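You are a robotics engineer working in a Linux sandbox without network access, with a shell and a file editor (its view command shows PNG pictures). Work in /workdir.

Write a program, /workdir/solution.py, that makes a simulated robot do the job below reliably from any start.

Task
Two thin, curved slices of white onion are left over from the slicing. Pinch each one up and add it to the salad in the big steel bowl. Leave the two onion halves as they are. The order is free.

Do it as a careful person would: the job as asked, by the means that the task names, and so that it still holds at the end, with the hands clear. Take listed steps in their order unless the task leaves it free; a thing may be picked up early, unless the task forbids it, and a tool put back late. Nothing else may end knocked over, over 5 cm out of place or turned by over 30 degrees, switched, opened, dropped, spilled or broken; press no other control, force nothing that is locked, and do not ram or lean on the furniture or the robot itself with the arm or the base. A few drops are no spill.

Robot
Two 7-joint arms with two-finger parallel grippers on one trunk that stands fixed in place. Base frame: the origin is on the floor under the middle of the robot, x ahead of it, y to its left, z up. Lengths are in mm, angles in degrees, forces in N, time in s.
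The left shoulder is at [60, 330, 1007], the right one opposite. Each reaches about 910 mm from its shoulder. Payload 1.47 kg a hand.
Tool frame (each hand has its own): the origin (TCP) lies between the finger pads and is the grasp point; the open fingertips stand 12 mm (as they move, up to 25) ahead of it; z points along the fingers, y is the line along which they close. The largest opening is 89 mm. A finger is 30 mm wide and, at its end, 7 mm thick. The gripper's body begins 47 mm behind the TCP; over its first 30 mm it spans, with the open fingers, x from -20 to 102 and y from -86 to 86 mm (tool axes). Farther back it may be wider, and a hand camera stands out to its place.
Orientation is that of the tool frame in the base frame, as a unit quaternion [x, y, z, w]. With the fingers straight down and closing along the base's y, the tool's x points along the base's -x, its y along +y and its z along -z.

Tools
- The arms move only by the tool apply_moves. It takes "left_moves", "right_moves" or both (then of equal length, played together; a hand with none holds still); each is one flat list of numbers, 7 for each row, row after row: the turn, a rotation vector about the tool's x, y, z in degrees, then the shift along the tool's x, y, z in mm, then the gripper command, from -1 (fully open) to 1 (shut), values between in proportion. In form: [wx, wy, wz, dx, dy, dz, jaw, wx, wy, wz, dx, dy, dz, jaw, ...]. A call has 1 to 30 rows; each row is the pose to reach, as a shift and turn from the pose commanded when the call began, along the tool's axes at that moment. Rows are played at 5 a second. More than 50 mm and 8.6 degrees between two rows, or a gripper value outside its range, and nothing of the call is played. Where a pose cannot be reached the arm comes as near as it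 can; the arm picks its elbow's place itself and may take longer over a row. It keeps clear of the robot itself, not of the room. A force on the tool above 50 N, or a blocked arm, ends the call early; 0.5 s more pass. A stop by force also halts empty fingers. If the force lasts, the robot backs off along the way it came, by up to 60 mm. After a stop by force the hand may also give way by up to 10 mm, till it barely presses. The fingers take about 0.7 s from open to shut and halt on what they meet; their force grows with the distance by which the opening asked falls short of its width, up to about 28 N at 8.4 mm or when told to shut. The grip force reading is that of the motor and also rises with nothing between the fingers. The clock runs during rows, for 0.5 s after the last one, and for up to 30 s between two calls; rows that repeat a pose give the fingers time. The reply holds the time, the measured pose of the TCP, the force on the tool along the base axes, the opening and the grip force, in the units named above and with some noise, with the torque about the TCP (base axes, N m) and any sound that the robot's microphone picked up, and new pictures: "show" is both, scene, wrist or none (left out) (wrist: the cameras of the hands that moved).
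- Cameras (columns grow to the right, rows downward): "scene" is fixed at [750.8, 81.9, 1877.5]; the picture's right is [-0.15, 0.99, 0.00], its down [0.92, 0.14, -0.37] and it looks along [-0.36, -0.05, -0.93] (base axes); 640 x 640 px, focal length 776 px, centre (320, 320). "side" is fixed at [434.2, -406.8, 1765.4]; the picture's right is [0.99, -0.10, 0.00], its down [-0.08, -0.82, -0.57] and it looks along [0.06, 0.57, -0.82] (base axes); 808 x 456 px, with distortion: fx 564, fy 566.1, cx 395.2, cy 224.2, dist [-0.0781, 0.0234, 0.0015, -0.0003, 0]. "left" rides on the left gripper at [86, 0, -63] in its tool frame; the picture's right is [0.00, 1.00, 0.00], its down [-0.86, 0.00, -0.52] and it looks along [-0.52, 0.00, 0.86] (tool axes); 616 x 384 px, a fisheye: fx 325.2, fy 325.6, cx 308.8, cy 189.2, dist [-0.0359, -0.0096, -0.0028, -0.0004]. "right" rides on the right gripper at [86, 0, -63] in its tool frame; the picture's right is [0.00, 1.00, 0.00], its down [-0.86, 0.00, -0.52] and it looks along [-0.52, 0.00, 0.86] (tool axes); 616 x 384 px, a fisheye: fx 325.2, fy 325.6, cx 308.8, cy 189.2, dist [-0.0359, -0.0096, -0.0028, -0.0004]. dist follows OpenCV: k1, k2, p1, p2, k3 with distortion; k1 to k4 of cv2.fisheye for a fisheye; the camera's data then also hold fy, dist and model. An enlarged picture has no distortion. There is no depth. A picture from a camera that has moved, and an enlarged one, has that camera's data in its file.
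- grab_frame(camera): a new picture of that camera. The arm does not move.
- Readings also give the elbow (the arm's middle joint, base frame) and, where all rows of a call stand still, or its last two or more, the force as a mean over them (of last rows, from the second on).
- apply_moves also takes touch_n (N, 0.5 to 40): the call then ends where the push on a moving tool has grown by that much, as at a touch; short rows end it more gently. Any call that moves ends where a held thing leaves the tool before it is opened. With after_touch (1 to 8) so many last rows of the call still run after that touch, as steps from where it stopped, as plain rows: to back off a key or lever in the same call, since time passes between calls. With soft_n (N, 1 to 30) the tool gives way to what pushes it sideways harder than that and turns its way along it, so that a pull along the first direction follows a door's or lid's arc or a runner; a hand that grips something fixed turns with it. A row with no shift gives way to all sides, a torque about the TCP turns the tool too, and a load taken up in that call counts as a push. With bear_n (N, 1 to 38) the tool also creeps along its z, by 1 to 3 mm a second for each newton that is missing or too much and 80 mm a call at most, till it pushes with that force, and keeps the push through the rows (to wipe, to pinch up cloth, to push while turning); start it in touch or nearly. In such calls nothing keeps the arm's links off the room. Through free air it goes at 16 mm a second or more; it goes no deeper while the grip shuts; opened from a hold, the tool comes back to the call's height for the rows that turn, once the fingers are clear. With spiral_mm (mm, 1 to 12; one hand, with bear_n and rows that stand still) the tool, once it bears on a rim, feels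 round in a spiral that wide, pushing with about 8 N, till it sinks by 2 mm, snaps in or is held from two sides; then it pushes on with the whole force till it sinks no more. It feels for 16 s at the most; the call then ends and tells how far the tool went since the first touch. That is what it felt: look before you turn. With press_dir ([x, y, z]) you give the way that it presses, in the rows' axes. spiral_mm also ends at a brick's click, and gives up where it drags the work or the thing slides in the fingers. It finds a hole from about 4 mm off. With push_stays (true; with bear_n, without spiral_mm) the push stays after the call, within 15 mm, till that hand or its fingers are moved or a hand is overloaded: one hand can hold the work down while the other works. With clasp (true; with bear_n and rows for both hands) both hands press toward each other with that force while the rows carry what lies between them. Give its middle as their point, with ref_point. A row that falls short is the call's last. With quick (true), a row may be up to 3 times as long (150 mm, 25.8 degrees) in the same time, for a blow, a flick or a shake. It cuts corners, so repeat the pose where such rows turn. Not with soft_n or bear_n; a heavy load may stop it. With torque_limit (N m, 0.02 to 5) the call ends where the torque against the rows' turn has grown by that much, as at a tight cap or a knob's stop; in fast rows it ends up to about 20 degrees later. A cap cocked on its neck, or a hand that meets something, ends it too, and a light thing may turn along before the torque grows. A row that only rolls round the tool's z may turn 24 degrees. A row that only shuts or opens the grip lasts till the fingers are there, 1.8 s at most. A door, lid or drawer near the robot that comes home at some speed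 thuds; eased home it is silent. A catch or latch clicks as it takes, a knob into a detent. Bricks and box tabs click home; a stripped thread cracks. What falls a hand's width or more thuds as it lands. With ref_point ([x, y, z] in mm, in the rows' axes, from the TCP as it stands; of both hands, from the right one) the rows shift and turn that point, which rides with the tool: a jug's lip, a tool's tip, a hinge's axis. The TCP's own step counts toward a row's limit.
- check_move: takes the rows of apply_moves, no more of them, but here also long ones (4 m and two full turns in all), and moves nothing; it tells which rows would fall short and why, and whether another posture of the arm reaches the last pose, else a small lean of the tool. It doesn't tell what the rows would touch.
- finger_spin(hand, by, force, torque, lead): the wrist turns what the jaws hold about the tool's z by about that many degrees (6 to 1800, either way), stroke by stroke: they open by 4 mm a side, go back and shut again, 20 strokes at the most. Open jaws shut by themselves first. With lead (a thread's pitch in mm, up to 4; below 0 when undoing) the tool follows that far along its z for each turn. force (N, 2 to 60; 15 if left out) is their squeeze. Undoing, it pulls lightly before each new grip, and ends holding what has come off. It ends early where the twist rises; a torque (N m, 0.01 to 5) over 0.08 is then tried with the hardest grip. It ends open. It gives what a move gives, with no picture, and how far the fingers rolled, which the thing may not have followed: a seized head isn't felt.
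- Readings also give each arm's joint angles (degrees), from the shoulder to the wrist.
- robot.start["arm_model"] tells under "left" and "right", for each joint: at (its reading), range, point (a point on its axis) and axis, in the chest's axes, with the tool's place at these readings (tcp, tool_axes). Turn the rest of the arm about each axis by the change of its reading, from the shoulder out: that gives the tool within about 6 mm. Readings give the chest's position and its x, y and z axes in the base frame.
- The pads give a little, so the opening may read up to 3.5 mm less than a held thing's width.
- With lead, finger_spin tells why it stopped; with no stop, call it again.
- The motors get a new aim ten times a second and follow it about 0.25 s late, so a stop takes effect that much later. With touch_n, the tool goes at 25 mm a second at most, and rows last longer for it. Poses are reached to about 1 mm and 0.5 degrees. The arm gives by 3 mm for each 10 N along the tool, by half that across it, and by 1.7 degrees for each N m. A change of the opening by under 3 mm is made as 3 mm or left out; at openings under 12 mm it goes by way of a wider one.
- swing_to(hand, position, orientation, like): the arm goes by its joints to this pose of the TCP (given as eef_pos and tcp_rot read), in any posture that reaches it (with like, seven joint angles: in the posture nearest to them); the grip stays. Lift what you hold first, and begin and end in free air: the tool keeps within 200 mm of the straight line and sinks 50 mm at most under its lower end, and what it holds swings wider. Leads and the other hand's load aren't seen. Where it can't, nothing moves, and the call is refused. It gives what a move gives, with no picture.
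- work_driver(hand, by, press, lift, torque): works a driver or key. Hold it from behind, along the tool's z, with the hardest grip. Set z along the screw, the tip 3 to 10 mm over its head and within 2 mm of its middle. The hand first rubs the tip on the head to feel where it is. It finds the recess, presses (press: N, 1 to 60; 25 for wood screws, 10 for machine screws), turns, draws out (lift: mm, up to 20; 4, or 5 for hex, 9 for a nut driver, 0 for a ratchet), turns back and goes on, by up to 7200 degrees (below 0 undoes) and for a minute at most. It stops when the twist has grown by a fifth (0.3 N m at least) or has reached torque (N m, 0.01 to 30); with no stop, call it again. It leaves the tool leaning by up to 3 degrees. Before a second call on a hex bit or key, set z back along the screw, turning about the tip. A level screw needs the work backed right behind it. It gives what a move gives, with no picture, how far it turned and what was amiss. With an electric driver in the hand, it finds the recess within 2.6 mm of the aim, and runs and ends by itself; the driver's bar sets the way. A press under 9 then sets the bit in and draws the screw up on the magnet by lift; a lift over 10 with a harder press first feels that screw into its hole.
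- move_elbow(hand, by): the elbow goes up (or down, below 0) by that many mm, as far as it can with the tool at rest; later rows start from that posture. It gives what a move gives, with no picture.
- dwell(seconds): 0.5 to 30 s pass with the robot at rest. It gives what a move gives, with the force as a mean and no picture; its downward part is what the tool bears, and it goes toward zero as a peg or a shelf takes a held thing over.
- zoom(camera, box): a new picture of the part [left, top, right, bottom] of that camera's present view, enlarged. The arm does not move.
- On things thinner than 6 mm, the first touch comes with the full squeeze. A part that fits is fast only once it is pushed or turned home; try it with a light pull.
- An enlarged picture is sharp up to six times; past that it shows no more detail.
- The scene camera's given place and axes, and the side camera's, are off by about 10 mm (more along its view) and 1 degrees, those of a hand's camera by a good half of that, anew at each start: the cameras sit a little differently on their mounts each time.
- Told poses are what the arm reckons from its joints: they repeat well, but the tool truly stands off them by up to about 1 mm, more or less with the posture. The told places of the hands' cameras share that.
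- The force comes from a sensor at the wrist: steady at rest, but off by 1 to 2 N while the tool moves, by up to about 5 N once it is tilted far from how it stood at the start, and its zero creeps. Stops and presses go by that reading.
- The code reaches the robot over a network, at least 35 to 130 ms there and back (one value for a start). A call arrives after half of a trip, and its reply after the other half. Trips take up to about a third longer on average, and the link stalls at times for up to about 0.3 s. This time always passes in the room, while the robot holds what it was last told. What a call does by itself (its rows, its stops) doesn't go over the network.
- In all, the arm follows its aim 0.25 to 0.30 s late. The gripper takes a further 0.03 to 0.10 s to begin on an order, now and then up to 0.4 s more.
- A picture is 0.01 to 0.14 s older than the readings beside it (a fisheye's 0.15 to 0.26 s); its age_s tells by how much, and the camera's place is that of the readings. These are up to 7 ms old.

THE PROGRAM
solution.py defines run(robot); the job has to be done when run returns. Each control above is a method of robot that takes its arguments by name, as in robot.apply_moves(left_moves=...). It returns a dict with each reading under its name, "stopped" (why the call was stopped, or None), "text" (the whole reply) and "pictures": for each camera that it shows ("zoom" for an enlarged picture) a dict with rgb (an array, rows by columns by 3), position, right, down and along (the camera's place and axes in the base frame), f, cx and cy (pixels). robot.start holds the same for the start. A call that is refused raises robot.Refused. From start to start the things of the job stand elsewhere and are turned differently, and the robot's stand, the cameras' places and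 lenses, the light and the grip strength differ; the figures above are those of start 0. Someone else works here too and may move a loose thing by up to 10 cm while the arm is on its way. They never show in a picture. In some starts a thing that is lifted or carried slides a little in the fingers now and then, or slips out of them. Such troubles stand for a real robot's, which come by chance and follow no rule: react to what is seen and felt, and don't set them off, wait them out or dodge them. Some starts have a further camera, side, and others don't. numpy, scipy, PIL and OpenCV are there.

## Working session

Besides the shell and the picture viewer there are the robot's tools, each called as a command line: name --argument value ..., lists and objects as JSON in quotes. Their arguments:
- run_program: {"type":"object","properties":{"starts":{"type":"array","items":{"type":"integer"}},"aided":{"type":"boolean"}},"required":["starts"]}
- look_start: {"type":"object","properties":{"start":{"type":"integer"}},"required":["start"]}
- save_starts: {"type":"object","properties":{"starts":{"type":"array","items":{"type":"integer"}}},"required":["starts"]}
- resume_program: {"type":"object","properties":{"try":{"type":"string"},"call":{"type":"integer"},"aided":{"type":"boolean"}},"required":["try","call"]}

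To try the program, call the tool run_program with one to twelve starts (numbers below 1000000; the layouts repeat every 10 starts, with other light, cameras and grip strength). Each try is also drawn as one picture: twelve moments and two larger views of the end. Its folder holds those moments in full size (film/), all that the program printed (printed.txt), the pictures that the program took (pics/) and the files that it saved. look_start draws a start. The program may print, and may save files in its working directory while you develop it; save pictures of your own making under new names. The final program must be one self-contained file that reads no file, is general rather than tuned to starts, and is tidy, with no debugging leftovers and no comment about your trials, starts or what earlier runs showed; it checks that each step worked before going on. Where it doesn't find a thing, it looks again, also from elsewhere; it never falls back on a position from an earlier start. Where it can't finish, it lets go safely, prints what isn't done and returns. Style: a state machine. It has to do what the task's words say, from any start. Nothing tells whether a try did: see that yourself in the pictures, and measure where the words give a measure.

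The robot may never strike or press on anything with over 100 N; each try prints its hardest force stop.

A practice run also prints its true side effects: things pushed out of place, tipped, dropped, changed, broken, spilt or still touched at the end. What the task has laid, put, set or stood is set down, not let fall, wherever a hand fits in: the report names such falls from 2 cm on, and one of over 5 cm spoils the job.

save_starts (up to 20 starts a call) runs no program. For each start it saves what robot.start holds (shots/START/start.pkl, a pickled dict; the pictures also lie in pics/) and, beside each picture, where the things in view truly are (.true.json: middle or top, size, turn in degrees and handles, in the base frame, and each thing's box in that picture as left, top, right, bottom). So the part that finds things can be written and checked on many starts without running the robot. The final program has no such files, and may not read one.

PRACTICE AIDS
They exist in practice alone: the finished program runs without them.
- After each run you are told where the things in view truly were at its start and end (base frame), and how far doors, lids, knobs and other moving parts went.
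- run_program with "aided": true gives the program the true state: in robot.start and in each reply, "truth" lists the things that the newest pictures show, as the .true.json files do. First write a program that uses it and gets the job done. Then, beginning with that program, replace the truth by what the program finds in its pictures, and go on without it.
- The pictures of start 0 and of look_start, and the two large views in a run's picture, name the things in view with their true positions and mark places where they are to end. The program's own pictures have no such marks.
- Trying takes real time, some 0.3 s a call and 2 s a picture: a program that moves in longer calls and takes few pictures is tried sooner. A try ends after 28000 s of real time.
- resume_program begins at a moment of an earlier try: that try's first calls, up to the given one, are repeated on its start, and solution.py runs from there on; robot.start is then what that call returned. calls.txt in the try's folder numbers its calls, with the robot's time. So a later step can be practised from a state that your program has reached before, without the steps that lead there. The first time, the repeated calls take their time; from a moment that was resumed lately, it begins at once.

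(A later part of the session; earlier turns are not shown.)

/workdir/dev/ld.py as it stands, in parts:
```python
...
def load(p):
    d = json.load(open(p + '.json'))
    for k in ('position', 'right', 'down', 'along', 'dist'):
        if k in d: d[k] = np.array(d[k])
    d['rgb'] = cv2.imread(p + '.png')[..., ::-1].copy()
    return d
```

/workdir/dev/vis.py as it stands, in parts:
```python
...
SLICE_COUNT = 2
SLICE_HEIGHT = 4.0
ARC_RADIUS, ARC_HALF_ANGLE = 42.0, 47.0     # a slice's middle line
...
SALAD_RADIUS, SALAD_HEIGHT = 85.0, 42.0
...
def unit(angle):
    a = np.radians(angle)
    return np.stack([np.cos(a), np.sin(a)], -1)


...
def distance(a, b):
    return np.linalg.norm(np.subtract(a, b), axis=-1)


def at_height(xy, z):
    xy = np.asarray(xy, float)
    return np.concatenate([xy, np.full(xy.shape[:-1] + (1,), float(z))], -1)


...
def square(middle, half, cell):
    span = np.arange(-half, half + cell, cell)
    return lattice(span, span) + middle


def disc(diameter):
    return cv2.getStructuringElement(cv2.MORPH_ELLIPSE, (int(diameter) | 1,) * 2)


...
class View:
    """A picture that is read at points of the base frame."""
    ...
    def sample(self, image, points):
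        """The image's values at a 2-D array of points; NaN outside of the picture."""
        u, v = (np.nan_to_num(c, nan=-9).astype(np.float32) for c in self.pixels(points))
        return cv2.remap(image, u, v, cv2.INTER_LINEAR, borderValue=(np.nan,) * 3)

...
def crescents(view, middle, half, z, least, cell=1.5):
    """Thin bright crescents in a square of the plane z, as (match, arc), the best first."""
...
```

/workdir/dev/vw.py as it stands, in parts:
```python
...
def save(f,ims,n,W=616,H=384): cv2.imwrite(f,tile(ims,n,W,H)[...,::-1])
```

run_program --starts '[1,0,2,3,5]'

```text
start 1: the program ran to its end; ended at 186 s after 205 calls; force stops 0; side effects: none; picture: runs/017_start1/film.png
truly, at the start (base frame, mm): slice of onion middle [690.0, -100.0, 883.0], turned -90.0 degrees; big steel salad bowl middle [467.0, 176.0, 929.0], turned 8.0 degrees; slice of onion middle [690.0, -20.0, 883.0], turned -90.0 degrees; slice of tomato middle [405.0, 157.0, 919.0], turned 10.0 degrees; strip of chilli middle [395.0, 197.0, 917.0], turned 13.0 degrees; strip of chilli middle [410.0, 189.0, 919.0], turned 17.0 degrees; slice of tomato middle [396.0, 163.0, 915.0], turned 10.0 degrees; strip of chilli middle [399.0, 203.0, 916.0], turned 16.0 degrees; strip of chilli middle [420.0, 156.0, 916.0], turned 24.0 degrees; strip of chilli middle [418.0, 198.0, 917.0], turned 1.0 degrees; strip of chilli middle [436.0, 193.0, 917.0], turned 9.0 degrees; strip of chilli middle [430.0, 166.0, 914.0], turned 6.0 degrees; slice of tomato middle [405.0, 195.0, 911.0], turned 5.0 degrees; slice of tomato middle [444.0, 142.0, 919.0], turned 9.0 degrees; strip of chilli middle [445.0, 192.0, 917.0], turned 19.0 degrees; slice of tomato middle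 [423.0, 165.0, 910.0], turned 8.0 degrees
truly, at the end (base frame, mm): slice of onion middle [724.0, -130.0, 883.0], turned -80.0 degrees; big steel salad bowl middle [467.0, 176.0, 929.0], turned 8.0 degrees; slice of onion middle [689.0, -28.0, 883.0], turned -83.0 degrees; half onion middle [777.0, -112.0, 895.0], turned -90.0 degrees; pale blue saucer middle [704.0, -220.0, 891.0], turned -86.0 degrees; sliver of onion middle [718.0, -214.0, 885.0], turned -86.0 degrees; half onion middle [769.0, -21.0, 895.0], turned -90.0 degrees; red cutting mat middle [773.0, -11.0, 881.0], turned -92.0 degrees; strip of chilli middle [833.0, -218.0, 896.0], turned -88.0 degrees; strip of chilli middle [840.0, -221.0, 895.0], turned -89.0 degrees; lilac dish of chilli strips middle [834.0, -228.0, 890.0], turned -90.0 degrees; scrap of coriander leaf middle [771.0, 22.0, 882.0], turned -90.0 degrees; strip of chilli middle [857.0, -233.0, 901.0], turned -90.0 degrees; strip of chilli middle [857.0, -237.0, 899.0], turned -91.0 degrees; scrap of coriander leaf middle [780.0, 42.0, 883.0], turned -90.0 degrees; scrap of coriander leaf middle [672.0, 72.0, 883.0], turned -90.0 degrees
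truly, parts that move: top drawer slides from 0 (shut) to 475 (open) mm: 0 at the start, 0 to 0 on the way, 0 at the end

start 0: the program ran to its end; ended at 139 s after 131 calls; force stops 0; side effects: onion slice broken; onion slice broken; picture: runs/017_start0/film.png
truly, at the start (base frame, mm): slice of onion middle [686.0, -123.0, 883.0], turned 59.0 degrees; big steel salad bowl middle [490.0, 170.0, 929.0], turned -90.0 degrees; slice of onion middle [686.0, -30.0, 883.0], turned -32.0 degrees; slice of tomato middle [415.0, 174.0, 921.0], turned -80.0 degrees; slice of tomato middle [424.0, 175.0, 916.0], turned -90.0 degrees; strip of chilli middle [415.0, 124.0, 918.0], turned -78.0 degrees; slice of tomato middle [437.0, 92.0, 926.0], turned -90.0 degrees; pinch of chopped herbs middle [413.0, 160.0, 917.0], turned -88.0 degrees; slice of tomato middle [459.0, 197.0, 919.0], turned -89.0 degrees; slice of tomato middle [445.0, 169.0, 910.0], turned -90.0 degrees; slice of tomato middle [443.0, 118.0, 914.0], turned -92.0 degrees; pinch of chopped herbs middle [423.0, 206.0, 915.0], turned -91.0 degrees; slice of tomato middle [465.0, 129.0, 917.0], turned -91.0 degrees; slice of tomato middle [456.0, 207.0, 911.0], turned -89.0 degrees; pinch of chopped herbs middle [434.0, 126.0, 903.0], turned -90.0 degrees; strip of chilli middle [477.0, 219.0, 916.0], turned -74.0 degrees
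truly, at the end (base frame, mm): slice of onion middle [684.0, -124.0, 883.0], turned 50.0 degrees; big steel salad bowl middle [490.0, 170.0, 929.0], turned -90.0 degrees; slice of onion middle [638.0, -59.0, 884.0], turned -42.0 degrees; flake of onion skin middle [630.0, 73.0, 881.0], turned -90.0 degrees; half onion middle [776.0, -24.0, 895.0], turned -90.0 degrees; half onion middle [784.0, -115.0, 895.0], turned -90.0 degrees; pale blue saucer middle [705.0, -219.0, 891.0], turned -90.0 degrees; red cutting mat middle [780.0, -14.0, 881.0], turned -92.0 degrees; crumb of minced pork middle [502.0, 88.0, 914.0], turned -87.0 degrees; strip of chilli middle [499.0, 91.0, 909.0], turned -73.0 degrees; pinch of chopped herbs middle [532.0, 112.0, 903.0], turned -90.0 degrees; scrap of coriander leaf middle [713.0, 102.0, 883.0], turned -90.0 degrees; pinch of chopped herbs middle [496.0, 104.0, 903.0], turned -90.0 degrees; pinch of chopped herbs middle [553.0, 138.0, 903.0], turned -90.0 degrees; strip of chilli middle [521.0, 144.0, 922.0], turned -90.0 degrees; slice of tomato middle [437.0, 92.0, 926.0], turned -90.0 degrees
truly, parts that move: top drawer slides from 0 (shut) to 475 (open) mm: 0 at the start, 0 to 0 on the way, 0 at the end

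start 2: the program ran to its end; ended at 195 s after 187 calls; force stops 0; side effects: none; picture: runs/017_start2/film.png
truly, at the start (base frame, mm): slice of onion middle [649.0, -218.0, 883.0], turned -64.0 degrees; big steel salad bowl middle [402.0, 73.0, 929.0], turned 180.0 degrees; slice of onion middle [644.0, -92.0, 883.0], turned 39.0 degrees; strip of chilli middle [376.0, 42.0, 922.0], turned 180.0 degrees; slice of tomato middle [324.0, 126.0, 926.0], turned -180.0 degrees; slice of tomato middle [361.0, 99.0, 917.0], turned 179.0 degrees; slice of tomato middle [418.0, 72.0, 918.0], turned -179.0 degrees; strip of chilli middle [422.0, 54.0, 917.0], turned -169.0 degrees; slice of tomato middle [430.0, 103.0, 919.0], turned -179.0 degrees; slice of tomato middle [389.0, 44.0, 916.0], turned -180.0 degrees; strip of chilli middle [368.0, 63.0, 913.0], turned -173.0 degrees; strip of chilli middle [430.0, 52.0, 917.0], turned -180.0 degrees; slice of tomato middle [407.0, 148.0, 921.0], turned -170.0 degrees; slice of tomato middle [400.0, 72.0, 911.0], turned 180.0 degrees; slice of tomato middle [350.0, 120.0, 914.0], turned 178.0 degrees; slice of tomato middle [408.0, 139.0, 916.0], turned -180.0 degrees
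truly, at the end (base frame, mm): slice of onion middle [649.0, -217.0, 883.0], turned -58.0 degrees; big steel salad bowl middle [402.0, 73.0, 929.0], turned 180.0 degrees; slice of onion middle [645.0, -92.0, 883.0], turned 31.0 degrees; half onion middle [734.0, -215.0, 895.0], turned -90.0 degrees; pale blue saucer middle [655.0, -319.0, 891.0], turned -90.0 degrees; half onion middle [726.0, -124.0, 895.0], turned -90.0 degrees; red cutting mat middle [730.0, -114.0, 881.0], turned -92.0 degrees; scrap of coriander leaf middle [727.0, -80.0, 882.0], turned -90.0 degrees; strip of chilli middle [783.0, -318.0, 896.0], turned -88.0 degrees; strip of chilli middle [790.0, -320.0, 895.0], turned -89.0 degrees; lilac dish of chilli strips middle [784.0, -327.0, 890.0], turned -90.0 degrees; scrap of coriander leaf middle [736.0, -61.0, 883.0], turned -90.0 degrees; scrap of coriander leaf middle [628.0, -31.0, 883.0], turned -90.0 degrees; strip of chilli middle [807.0, -333.0, 901.0], turned -90.0 degrees; strip of chilli middle [807.0, -337.0, 899.0], turned -91.0 degrees; flake of onion skin middle [580.0, -27.0, 881.0], turned -90.0 degrees

start 3: the program ran to its end; ended at 194 s after 182 calls; force stops 0; side effects: none; picture: runs/017_start3/film.png
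truly, at the start (base frame, mm): slice of onion middle [611.0, -217.0, 883.0], turned 108.0 degrees; big steel salad bowl middle [440.0, 70.0, 929.0], turned -90.0 degrees; slice of onion middle [661.0, -86.0, 883.0], turned -95.0 degrees; slice of tomato middle [365.0, 74.0, 921.0], turned -80.0 degrees; slice of tomato middle [409.0, 98.0, 919.0], turned -89.0 degrees; slice of tomato middle [430.0, 134.0, 919.0], turned -88.0 degrees; slice of tomato middle [374.0, 75.0, 916.0], turned -90.0 degrees; strip of chilli middle [427.0, 119.0, 916.0], turned -74.0 degrees; slice of tomato middle [406.0, 107.0, 911.0], turned -89.0 degrees; slice of tomato middle [441.0, 86.0, 918.0], turned -89.0 degrees; strip of chilli middle [436.0, 108.0, 914.0], turned -92.0 degrees; slice of tomato middle [437.0, 142.0, 915.0], turned -88.0 degrees; strip of chilli middle [461.0, 124.0, 919.0], turned -81.0 degrees; pinch of chopped herbs middle [373.0, 106.0, 915.0], turned -91.0 degrees; slice of tomato middle [395.0, 69.0, 910.0], turned -90.0 degrees; strip of chilli middle [459.0, 90.0, 917.0], turned -79.0 degrees
truly, at the end (base frame, mm): slice of onion middle [612.0, -217.0, 883.0], turned 104.0 degrees; big steel salad bowl middle [440.0, 70.0, 929.0], turned -90.0 degrees; slice of onion middle [661.0, -86.0, 883.0], turned -92.0 degrees; half onion middle [734.0, -215.0, 895.0], turned -90.0 degrees; pale blue saucer middle [655.0, -319.0, 891.0], turned -90.0 degrees; half onion middle [726.0, -124.0, 895.0], turned -90.0 degrees; red cutting mat middle [730.0, -114.0, 881.0], turned -92.0 degrees; scrap of coriander leaf middle [727.0, -80.0, 882.0], turned -90.0 degrees; strip of chilli middle [783.0, -318.0, 896.0], turned -88.0 degrees; scrap of coriander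 leaf middle [628.0, -31.0, 883.0], turned -90.0 degrees; strip of chilli middle [790.0, -320.0, 895.0], turned -89.0 degrees; lilac dish of chilli strips middle [784.0, -327.0, 890.0], turned -90.0 degrees; scrap of coriander leaf middle [736.0, -61.0, 883.0], turned -90.0 degrees; flake of onion skin middle [580.0, -27.0, 881.0], turned -90.0 degrees; strip of chilli middle [807.0, -333.0, 901.0], turned -90.0 degrees; strip of chilli middle [807.0, -337.0, 899.0], turned -91.0 degrees

start 5: the program ran to its end; ended at 106 s after 106 calls; force stops 0; side effects: none; picture: runs/017_start5/film.png
truly, at the start (base frame, mm): slice of onion middle [690.0, -150.0, 883.0], turned -90.0 degrees; big steel salad bowl middle [485.0, 113.0, 929.0], turned 89.0 degrees; slice of onion middle [677.0, -41.0, 883.0], turned 106.0 degrees; strip of chilli middle [454.0, 139.0, 922.0], turned 90.0 degrees; slice of tomato middle [427.0, 124.0, 911.0], turned 89.0 degrees; slice of tomato middle [456.0, 126.0, 916.0], turned 90.0 degrees; slice of tomato middle [430.0, 76.0, 912.0], turned 89.0 degrees; strip of chilli middle [466.0, 94.0, 917.0], turned 100.0 degrees; strip of chilli middle [464.0, 85.0, 917.0], turned 90.0 degrees; strip of chilli middle [456.0, 68.0, 917.0], turned 82.0 degrees; strip of chilli middle [464.0, 59.0, 919.0], turned 98.0 degrees; strip of chilli middle [448.0, 50.0, 916.0], turned 97.0 degrees; strip of chilli middle [453.0, 45.0, 917.0], turned 94.0 degrees; pinch of chopped herbs middle [419.0, 106.0, 903.0], turned 89.0 degrees; slice of tomato middle [484.0, 97.0, 918.0], turned 91.0 degrees; slice of tomato middle [464.0, 78.0, 912.0], turned 90.0 degrees
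truly, at the end (base frame, mm): slice of onion middle [690.0, -150.0, 883.0], turned -90.0 degrees; big steel salad bowl middle [485.0, 113.0, 929.0], turned 89.0 degrees; slice of onion middle [689.0, -49.0, 883.0], turned 102.0 degrees; half onion middle [784.0, -165.0, 895.0], turned -90.0 degrees; half onion middle [776.0, -74.0, 895.0], turned -90.0 degrees; pale blue saucer middle [705.0, -269.0, 891.0], turned -90.0 degrees; red cutting mat middle [780.0, -64.0, 881.0], turned -92.0 degrees; scrap of coriander leaf middle [777.0, -30.0, 882.0], turned -90.0 degrees; scrap of coriander leaf middle [678.0, 19.0, 883.0], turned -90.0 degrees; scrap of coriander leaf middle [786.0, -11.0, 883.0], turned -90.0 degrees; flake of onion skin middle [630.0, 23.0, 881.0], turned -90.0 degrees; strip of chilli middle [833.0, -268.0, 896.0], turned -88.0 degrees; bit of coriander stalk middle [729.0, 40.0, 882.0], turned -90.0 degrees; scrap of coriander leaf middle [784.0, 23.0, 883.0], turned -90.0 degrees; strip of chilli middle [840.0, -270.0, 895.0], turned -89.0 degrees; scrap of coriander leaf middle [713.0, 52.0, 883.0], turned -90.0 degrees
truly, parts that move: top drawer slides from 0 (shut) to 475 (open) mm: 0 at the start, 0 to 0 on the way, 0 at the end
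```

```bash
cd /workdir; for s in 1 0 2 3 5; do echo == $s; cat runs/017_start$s/log.txt; echo; done; cat dev/vw.py
```

```text
== 1
h1.0 F0.0 ask10 g1.7 | 1.6/10.8 1.6/10.8 1.7/10.8 2.1/10.8 1.9/10.8 1.5/10.8 1.4/10.8 1.5/10.8 1.7/10.8 1.5/10.8
h1.3 F0.0 ask9 g9.9 | 9.6/10.3 9.8/10.3 9.1/10.3 9.5/10.3 9.2/10.3 9.5/10.3 9.6/10.3 9.0/10.3 9.7/10.3 9.6/10.3
== 0
h1.1 F-0.1 ask11 g2.1 | 1.8/12.0 1.7/12.0 0.1/10.8
h1.3 F-0.2 ask10 g2.8 | 3.0/10.8 2.8/10.8 3.1/10.8 3.2/10.8 3.1/10.8 0.1/10.4 slip
== 2
h1.1 F0.2 ask10 g1.4 | 1.7/10.4 1.9/10.4 1.6/10.4 1.4/10.4 1.6/10.4 1.6/10.4 1.7/10.4 1.6/10.4 1.6/10.4 1.7/10.4
h1.5 F0.2 ask12 g0.9 | 0.8/12.0 0.5/12.0 0.8/12.0 0.6/12.0 0.7/12.0 0.9/12.0 0.9/12.0 0.9/12.0 1.0/12.0 0.8/12.0
== 3
h1.1 F0.0 ask11 g0.7 | 0.8/11.2 0.5/11.2 0.9/11.2 0.6/11.2 0.8/11.2 0.8/11.2 0.7/11.2 0.8/11.2 0.7/11.2 0.9/11.2
h1.2 F-0.3 ask11 g1.9 | 1.6/11.6 2.1/11.6 1.5/11.6 1.4/11.6 1.8/11.6 1.7/11.6 1.7/11.6 1.5/11.6 1.9/11.6 1.9/11.6
== 5
h0.7 F-0.2 ask11 g0.7 | 0.7/11.2 0.5/11.2 0.6/11.2 0.5/11.2 0.6/11.2 0.6/11.2 0.5/11.2 0.9/11.2 0.4/11.2 0.6/11.2
import pickle,glob,cv2,numpy as np,sys
def tile(ims,n,W=616,H=384):
    out=[]
    for im,t in ims:
        s=min(W/im.shape[1],H/im.shape[0]); im=cv2.resize(im,None,fx=s,fy=s,interpolation=cv2.INTER_AREA if s<1 else cv2.INTER_LINEAR)
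        if im.ndim==2: im=np.dstack([im]*3)
        c=np.zeros((H,W,3),np.uint8); c[:min(H,im.shape[0]),:min(W,im.shape[1])]=im[:H,:W]
        cv2.putText(c,str(t),(5,15),0,.5,(255,255,0),1); out.append(c)
    while len(out)%n: out.append(out[0]*0)
    return np.vstack([np.hstack(out[i:i+n]) for i in range(0,len(out),n)])
def save(f,ims,n,W=616,H=384): cv2.imwrite(f,tile(ims,n,W,H)[...,::-1])
```

```bash
cd /workdir/dev; python3 - <<'EOF'
import pickle
from vw import save
ims=[]
for s in (0,1):
    ims+=[(im,f's{s} {t}') for t,im in pickle.load(open(f'/workdir/runs/017_start{s}/zooms.pkl','rb'))]
save('/workdir/v/a.png',ims,8,220,275)
EOF
ls /workdir/runs/017_start1/pics | grep png | tr '\n' ' '; echo;  ls /workdir/runs/017_start5/pics | grep png | tr '\n' ' '
```

```text
000_left.png 000_right.png 000_scene.png 000_side.png 004_right.png 006_right.png 009_right.png 010_scene.png 013_right.png 017_right.png 050_zoom.png 052_zoom.png 065_zoom.png 112_zoom.png 119_right.png 120_scene.png 123_right.png 127_right.png 170_zoom.png 172_zoom.png 184_zoom.png 229_zoom.png 
000_left.png 000_right.png 000_scene.png 000_side.png 004_right.png 006_right.png 009_right.png 010_scene.png 013_right.png 017_right.png 043_zoom.png 045_zoom.png 058_zoom.png 105_zoom.png 112_right.png 113_scene.png 116_right.png 120_right.png 
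```

View /workdir/v/a.png

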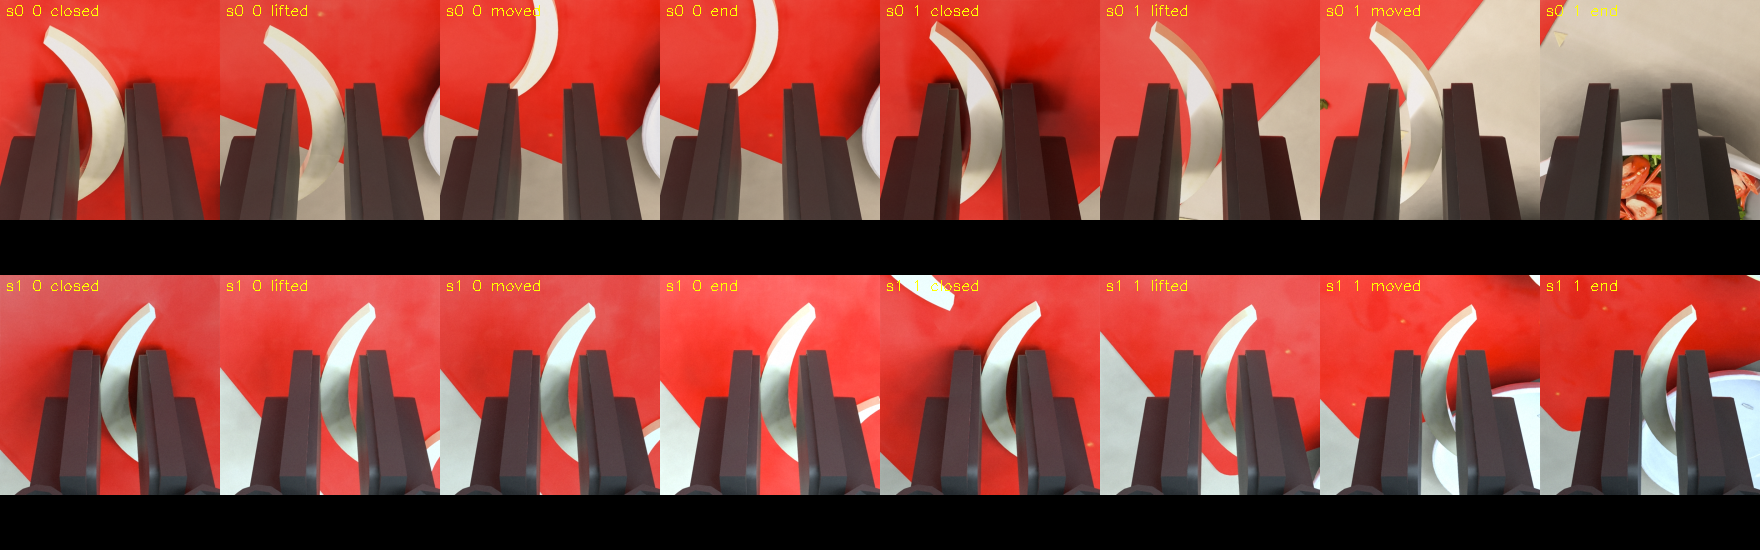

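```bash
cd /workdir; grep -n "zoom\|grab" runs/017_start0/calls.txt | cut -d: -f2 | tr '\n' ';'; printf 'def run(robot):\n    r = robot.start\n    print({k: r[k] for k in ("time_s", "right_eef_pos", "right_width", "right_grip_force", "right_force")})\n' > solution.py
```

```text
3 5.8 s grab_frame;5 7.5 s grab_frame;8 14.9 s grab_frame;9 15.1 s grab_frame;11 20.9 s grab_frame;15 25.6 s grab_frame;37 44.3 s zoom;39 45.5 s zoom;50 57.9 s zoom;55 61.4 s zoom;61 69.7 s grab_frame;62 69.9 s grab_frame;64 75.7 s grab_frame;68 80.4 s grab_frame;96 105.9 s zoom;98 107.2 s zoom;109 117.5 s zoom;129 137.1 s zoom;
```

resume_program --try "017_start0" --call 39

```text
start 0: the program ran to its end; ended at 46 s after 0 calls; force stops 0; side effects: onion slice is still touched; picture: runs/018_start0/film.png
truly, at the start (base frame, mm): slice of onion middle [686.0, -123.0, 883.0], turned 59.0 degrees; big steel salad bowl middle [490.0, 170.0, 929.0], turned -90.0 degrees; slice of onion middle [686.0, -30.0, 883.0], turned -32.0 degrees; slice of tomato middle [415.0, 174.0, 921.0], turned -80.0 degrees; slice of tomato middle [424.0, 175.0, 916.0], turned -90.0 degrees; strip of chilli middle [415.0, 124.0, 918.0], turned -78.0 degrees; slice of tomato middle [437.0, 92.0, 926.0], turned -90.0 degrees; pinch of chopped herbs middle [413.0, 160.0, 917.0], turned -88.0 degrees; slice of tomato middle [459.0, 197.0, 919.0], turned -89.0 degrees; slice of tomato middle [445.0, 169.0, 910.0], turned -90.0 degrees; slice of tomato middle [443.0, 118.0, 914.0], turned -92.0 degrees; pinch of chopped herbs middle [423.0, 206.0, 915.0], turned -91.0 degrees; slice of tomato middle [465.0, 129.0, 917.0], turned -91.0 degrees; slice of tomato middle [456.0, 207.0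, 911.0], turned -89.0 degrees; pinch of chopped herbs middle [434.0, 126.0, 903.0], turned -90.0 degrees; strip of chilli middle [477.0, 219.0, 916.0], turned -74.0 degrees
truly, at the end (base frame, mm): slice of onion middle [686.0, -124.0, 928.0], turned 57.0 degrees; big steel salad bowl middle [490.0, 170.0, 929.0], turned -90.0 degrees; slice of onion middle [686.0, -30.0, 883.0], turned -32.0 degrees; pale blue saucer middle [705.0, -219.0, 891.0], turned -90.0 degrees; half onion middle [784.0, -115.0, 895.0], turned -90.0 degrees; half onion middle [776.0, -24.0, 895.0], turned -90.0 degrees; red cutting mat middle [780.0, -14.0, 881.0], turned -92.0 degrees; strip of chilli middle [833.0, -218.0, 896.0], turned -88.0 degrees; strip of chilli middle [840.0, -221.0, 895.0], turned -89.0 degrees; lilac dish of chilli strips middle [834.0, -228.0, 890.0], turned -90.0 degrees; scrap of coriander leaf middle [777.0, 20.0, 882.0], turned -90.0 degrees; strip of chilli middle [857.0, -233.0, 901.0], turned -90.0 degrees; strip of chilli middle [857.0, -237.0, 899.0], turned -91.0 degrees; scrap of coriander leaf middle [786.0, 39.0, 883.0], turned -90.0 degrees; scrap of coriander leaf middle [678.0, 69.0, 883.0], turned -90.0 degrees; top drawer middle [589.0, -115.0, 764.0], slid to 0.0 (shut 0.0, open 475.0)
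truly, parts that move: top drawer slides from 0 (shut) to 475 (open) mm: 0 at the start, 0 to 0 on the way, 0 at the end
{'time_s': 45.5, 'right_eef_pos': [690.9, -132.6, 951.7], 'right_width': 12.0, 'right_grip_force': 2.0, 'right_force': [-0.1, 0.2, -0.1]}
```

resume_program --try "017_start0" --call 50

```text
start 0: the program ran to its end; ended at 57 s after 0 calls; force stops 0; side effects: onion slice is still touched; picture: runs/019_start0/film.png
truly, at the start (base frame, mm): slice of onion middle [686.0, -123.0, 883.0], turned 59.0 degrees; big steel salad bowl middle [490.0, 170.0, 929.0], turned -90.0 degrees; slice of onion middle [686.0, -30.0, 883.0], turned -32.0 degrees; slice of tomato middle [415.0, 174.0, 921.0], turned -80.0 degrees; slice of tomato middle [424.0, 175.0, 916.0], turned -90.0 degrees; strip of chilli middle [415.0, 124.0, 918.0], turned -78.0 degrees; slice of tomato middle [437.0, 92.0, 926.0], turned -90.0 degrees; pinch of chopped herbs middle [413.0, 160.0, 917.0], turned -88.0 degrees; slice of tomato middle [459.0, 197.0, 919.0], turned -89.0 degrees; slice of tomato middle [445.0, 169.0, 910.0], turned -90.0 degrees; slice of tomato middle [443.0, 118.0, 914.0], turned -92.0 degrees; pinch of chopped herbs middle [423.0, 206.0, 915.0], turned -91.0 degrees; slice of tomato middle [465.0, 129.0, 917.0], turned -91.0 degrees; slice of tomato middle [456.0, 207.0, 911.0], turned -89.0 degrees; pinch of chopped herbs middle [434.0, 126.0, 903.0], turned -90.0 degrees; strip of chilli middle [477.0, 219.0, 916.0], turned -74.0 degrees
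truly, at the end (base frame, mm): slice of onion middle [687.0, -123.0, 928.0], turned 58.0 degrees; big steel salad bowl middle [490.0, 170.0, 929.0], turned -90.0 degrees; slice of onion middle [686.0, -30.0, 883.0], turned -32.0 degrees; pale blue saucer middle [705.0, -219.0, 891.0], turned -90.0 degrees; half onion middle [784.0, -115.0, 895.0], turned -90.0 degrees; half onion middle [776.0, -24.0, 895.0], turned -90.0 degrees; red cutting mat middle [780.0, -14.0, 881.0], turned -92.0 degrees; strip of chilli middle [833.0, -218.0, 896.0], turned -88.0 degrees; strip of chilli middle [840.0, -221.0, 895.0], turned -89.0 degrees; lilac dish of chilli strips middle [834.0, -228.0, 890.0], turned -90.0 degrees; scrap of coriander leaf middle [777.0, 20.0, 882.0], turned -90.0 degrees; strip of chilli middle [857.0, -233.0, 901.0], turned -90.0 degrees; strip of chilli middle [857.0, -237.0, 899.0], turned -91.0 degrees; scrap of coriander leaf middle [786.0, 39.0, 883.0], turned -90.0 degrees; scrap of coriander leaf middle [678.0, 69.0, 883.0], turned -90.0 degrees; top drawer middle [589.0, -115.0, 764.0], slid to 0.0 (shut 0.0, open 475.0)
truly, parts that move: top drawer slides from 0 (shut) to 475 (open) mm: 0 at the start, 0 to 0 on the way, 0 at the end
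{'time_s': 57.3, 'right_eef_pos': [691.1, -132.5, 951.8], 'right_width': 12.0, 'right_grip_force': 2.0, 'right_force': [-0.1, 0.3, -0.2]}
```

resume_program --try "017_start0" --call 98

```text
start 0: the program ran to its end; ended at 106 s after 0 calls; force stops 0; side effects: onion slice is still touched; picture: runs/020_start0/film.png
truly, at the start (base frame, mm): slice of onion middle [686.0, -123.0, 883.0], turned 59.0 degrees; big steel salad bowl middle [490.0, 170.0, 929.0], turned -90.0 degrees; slice of onion middle [686.0, -30.0, 883.0], turned -32.0 degrees; slice of tomato middle [415.0, 174.0, 921.0], turned -80.0 degrees; slice of tomato middle [424.0, 175.0, 916.0], turned -90.0 degrees; strip of chilli middle [415.0, 124.0, 918.0], turned -78.0 degrees; slice of tomato middle [437.0, 92.0, 926.0], turned -90.0 degrees; pinch of chopped herbs middle [413.0, 160.0, 917.0], turned -88.0 degrees; slice of tomato middle [459.0, 197.0, 919.0], turned -89.0 degrees; slice of tomato middle [445.0, 169.0, 910.0], turned -90.0 degrees; slice of tomato middle [443.0, 118.0, 914.0], turned -92.0 degrees; pinch of chopped herbs middle [423.0, 206.0, 915.0], turned -91.0 degrees; slice of tomato middle [465.0, 129.0, 917.0], turned -91.0 degrees; slice of tomato middle [456.0, 207.0, 911.0], turned -89.0 degrees; pinch of chopped herbs middle [434.0, 126.0, 903.0], turned -90.0 degrees; strip of chilli middle [477.0, 219.0, 916.0], turned -74.0 degrees
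truly, at the end (base frame, mm): slice of onion middle [687.0, -124.0, 883.0], turned 57.0 degrees; big steel salad bowl middle [490.0, 170.0, 929.0], turned -90.0 degrees; slice of onion middle [687.0, -30.0, 928.0], turned -35.0 degrees; half onion middle [776.0, -24.0, 895.0], turned -90.0 degrees; scrap of coriander leaf middle [678.0, 69.0, 883.0], turned -90.0 degrees; red cutting mat middle [780.0, -14.0, 881.0], turned -92.0 degrees; scrap of coriander leaf middle [777.0, 20.0, 882.0], turned -90.0 degrees; flake of onion skin middle [630.0, 73.0, 881.0], turned -90.0 degrees; half onion middle [784.0, -115.0, 895.0], turned -90.0 degrees; scrap of coriander leaf middle [786.0, 39.0, 883.0], turned -90.0 degrees; bit of coriander stalk middle [729.0, 90.0, 882.0], turned -90.0 degrees; scrap of coriander leaf middle [713.0, 102.0, 883.0], turned -90.0 degrees; scrap of coriander leaf middle [758.0, 104.0, 884.0], turned -90.0 degrees; scrap of coriander leaf middle [775.0, 101.0, 883.0], turned -90.0 degrees; pale blue saucer middle [705.0, -219.0, 891.0], turned -90.0 degrees; pinch of chopped herbs middle [532.0, 112.0, 903.0], turned -90.0 degrees
truly, parts that move: top drawer slides from 0 (shut) to 475 (open) mm: 0 at the start, 0 to 0 on the way, 0 at the end
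{'time_s': 105.7, 'right_eef_pos': [678.3, -35.1, 951.9], 'right_width': 11.2, 'right_grip_force': 2.3, 'right_force': [0.0, 0.3, -0.2]}
```

```bash
cd /workdir/dev; python3 - <<'EOF'
import pickle
from vw import save
P=pickle.load(open('/workdir/runs/017_start0/zooms.pkl','rb'))
print(P[0][1].shape)
Q=pickle.load(open('/workdir/runs/017_start2/zooms.pkl','rb'))
save('/workdir/v/a.png',[(P[i][1],'s0 '+P[i][0]) for i in (0,1,2,4,6)]+[(Q[4][1],'s2 '+Q[4][0])],3,480,480)
EOF
```

```text
(616, 616, 3)
```

View /workdir/v/a.png

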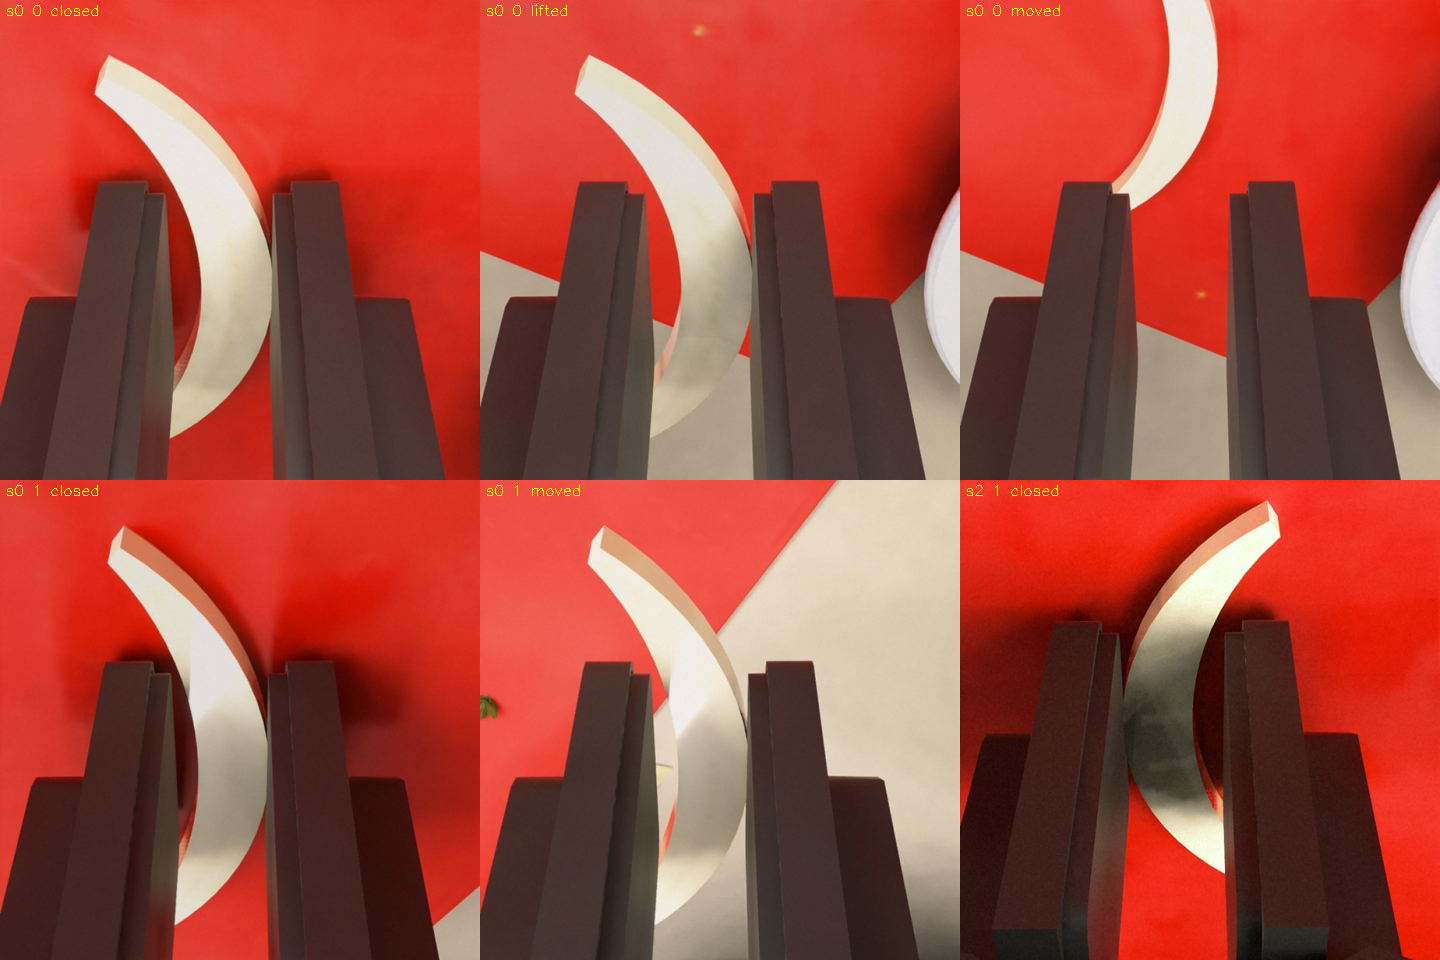

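```bash
cd /workdir/dev; cat > t6.py <<'EOF'
import pickle,sys,glob,cv2,numpy as np
from vis import *
from vw import save
ims=[]
for run in ('016_start0','016_start1','016_start6'):
    V=pickle.load(open(f'/workdir/runs/{run}/views.pkl','rb'))
    C=[v for v in V if v['state'] in('check',)]
    for v in C[1::2]:
        view=View(v['pic'],v['off']); xy=square(v['bowl'],120,1)
        P=at_height(xy,v['table']+SALAD_HEIGHT)
        top=np.nan_to_num(view.sample(view.smooth,P))
        ims.append((top.astype(np.uint8),run)); ims.append((top.min(-1).astype(np.uint8),'min'))
        print(run,[(round(float(m),2),np.round(a[:2]+42*unit(a[2])).tolist(),int(a[2])) for m,a in crescents(view,v['bowl'],110,v['table']+SALAD_HEIGHT,.35)[:4]])
save('/workdir/v/a.png',ims,6,280,280)
EOF
python3 t6.py; python3 - <<'EOF'
import json
for s in (0,1):
    for t in json.load(open(f'/workdir/shots/{s}/pics/000_scene.true.json')) if isinstance(json.load(open(f'/workdir/shots/{s}/pics/000_scene.true.json')),list) else json.load(open(f'/workdir/shots/{s}/pics/000_scene.true.json')).get('things',[]):
        if 'slice of onion' in str(t): print(t)
EOF
```

```text
016_start0 [(0.59, [469.0, 174.0], 324), (0.39, [452.0, 111.0], 288), (0.37, [452.0, 133.0], 144), (0.36, [437.0, 196.0], 168)]
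016_start0 [(0.65, [505.0, 165.0], 228), (0.58, [470.0, 174.0], 324), (0.38, [439.0, 194.0], 168)]
016_start1 [(0.59, [463.0, 188.0], 180), (0.35, [466.0, 122.0], 96)]
016_start1 [(0.62, [464.0, 187.0], 180), (0.36, [465.0, 123.0], 96), (0.36, [497.0, 159.0], 204)]
016_start6 [(0.53, [511.0, 50.0], 24)]
016_start6 [(0.56, [530.0, 50.0], 156), (0.52, [512.0, 52.0], 24)]
{'name': 'slice of onion', 'centre': [686.0, -123.0, 883.0], 'size': [53.0, 36.0, 4.0], 'yaw': 59.0, 'tilt': 0, 'foot_top_z': [881.0, 885.0], 'box': [150, 503, 174, 550]}
{'name': 'slice of onion', 'centre': [686.0, -30.0, 883.0], 'size': [57.0, 34.0, 4.0], 'yaw': -32.0, 'tilt': 0, 'foot_top_z': [881.0, 885.0], 'box': [214, 525, 263, 551]}
{'name': 'slice of onion', 'centre': [690.0, -100.0, 883.0], 'size': [53.0, 36.0, 4.0], 'yaw': -90.0, 'tilt': 0, 'foot_top_z': [881.0, 885.0], 'box': [107, 471, 129, 515]}
{'name': 'slice of onion', 'centre': [690.0, -20.0, 883.0], 'size': [57.0, 34.0, 4.0], 'yaw': -90.0, 'tilt': 0, 'foot_top_z': [881.0, 885.0], 'box': [150, 509, 173, 556]}
```

View /workdir/v/a.png

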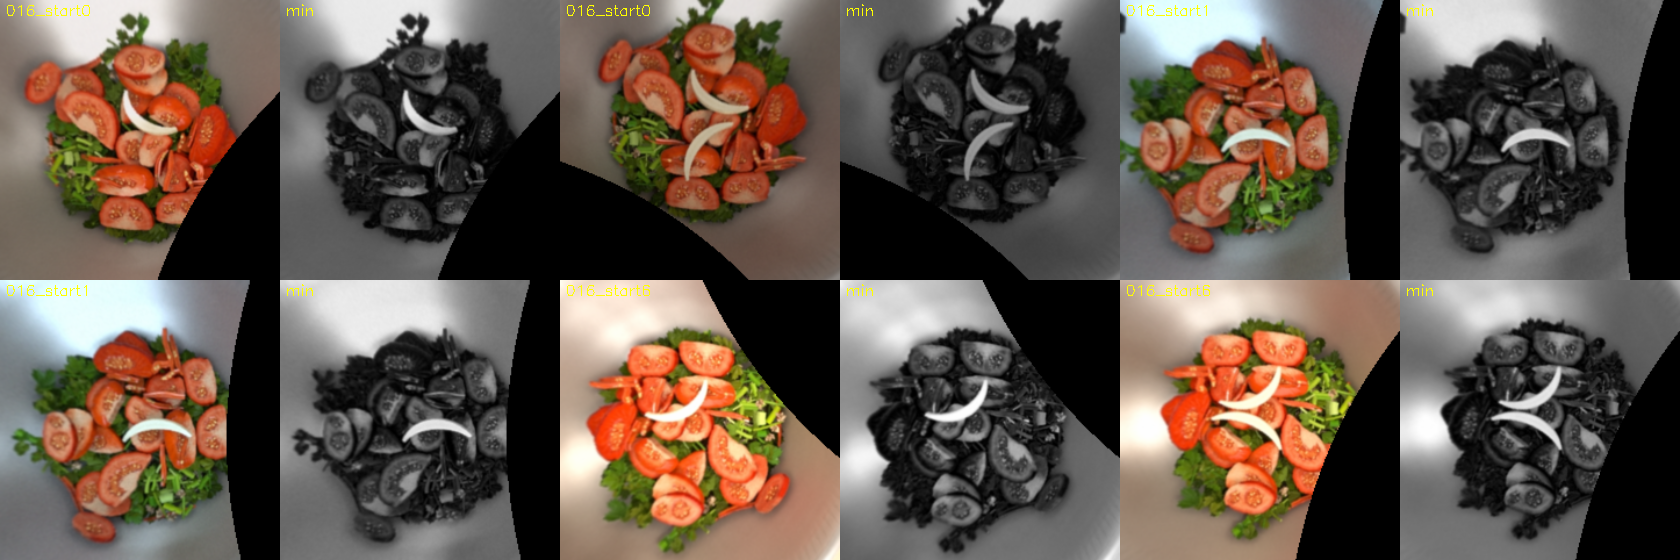

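```bash
cd /workdir/dev; cat >> vis.py <<'EOF'


def count_in_salad(view, bowl, table):
    """How many slices lie in the bowl, by the area of its long, thin, white patches."""
    xy = square(bowl, SALAD_RADIUS + 25, 1)
    white = view.sample(view.smooth, at_height(xy, table + SALAD_HEIGHT)).min(-1)
    ground = cv2.morphologyEx(np.nan_to_num(white, nan=255), cv2.MORPH_OPEN, disc(21))
    level = np.nanpercentile(white[distance(xy, bowl) < SALAD_RADIUS - 15], 75)
    count, labels = cv2.connectedComponents((white - np.maximum(ground, level) > 45 + .25 * level).astype(np.uint8))
    patches = [xy[labels == k].astype(np.float32) for k in range(1, count)]
    return sum(int(len(patch) / SLICE_AREA + .6) for patch in patches if cv2.minEnclosingCircle(patch)[1] > 18)
EOF
sed -i 's/^SLICE_HEIGHT = 4.0$/SLICE_HEIGHT, SLICE_AREA = 4.0, 450.0/' vis.py
cat > t7.py <<'EOF'
import pickle,sys,glob,cv2,numpy as np,os
from vis import *
def info(view,bowl,table):
    xy = square(bowl, SALAD_RADIUS + 25, 1)
    white = view.sample(view.smooth, at_height(xy, table + SALAD_HEIGHT)).min(-1)
    ground = cv2.morphologyEx(np.nan_to_num(white, nan=255), cv2.MORPH_OPEN, disc(21))
    level = np.nanpercentile(white[distance(xy, bowl) < SALAD_RADIUS - 15], 75)
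    count, labels = cv2.connectedComponents((white - np.maximum(ground, level) > 45 + .25 * level).astype(np.uint8))
    P=[xy[labels == k].astype(np.float32) for k in range(1, count)]
    return int(level),[(len(p),int(cv2.minEnclosingCircle(p)[1])) for p in P if len(p)>70]
for d in sorted(sum([glob.glob(f'/workdir/runs/{a}*/views.pkl') for a in sys.argv[1:]],[])):
    V=pickle.load(open(d,'rb'))
    print(d.split('/')[3],[(count_in_salad(View(v['pic'],v['off']),v['bowl'],v['table']),)+info(View(v['pic'],v['off']),v['bowl'],v['table']) for v in V if v['state']=='check'])
EOF
python3 t7.py 016
```

```text
016_start0 [(1, 61, [(103, 7), (411, 28), (145, 10)]), (1, 60, [(83, 10), (94, 7), (461, 27), (132, 8), (84, 8)]), (2, 56, [(290, 16), (450, 29), (466, 31)]), (2, 51, [(101, 8), (278, 15), (458, 28), (72, 6), (441, 31)])]
016_start1 [(1, 80, [(90, 6), (481, 29), (129, 8)]), (1, 68, [(487, 29), (115, 8)]), (1, 84, [(487, 30), (136, 8)]), (1, 74, [(494, 29), (136, 9)])]
016_start6 [(1, 81, [(465, 31), (124, 7), (99, 6)]), (1, 85, [(81, 6), (525, 31), (149, 10)]), (2, 81, [(492, 30), (470, 32), (132, 9)]), (2, 79, [(75, 6), (495, 30), (475, 32), (121, 7)])]
```

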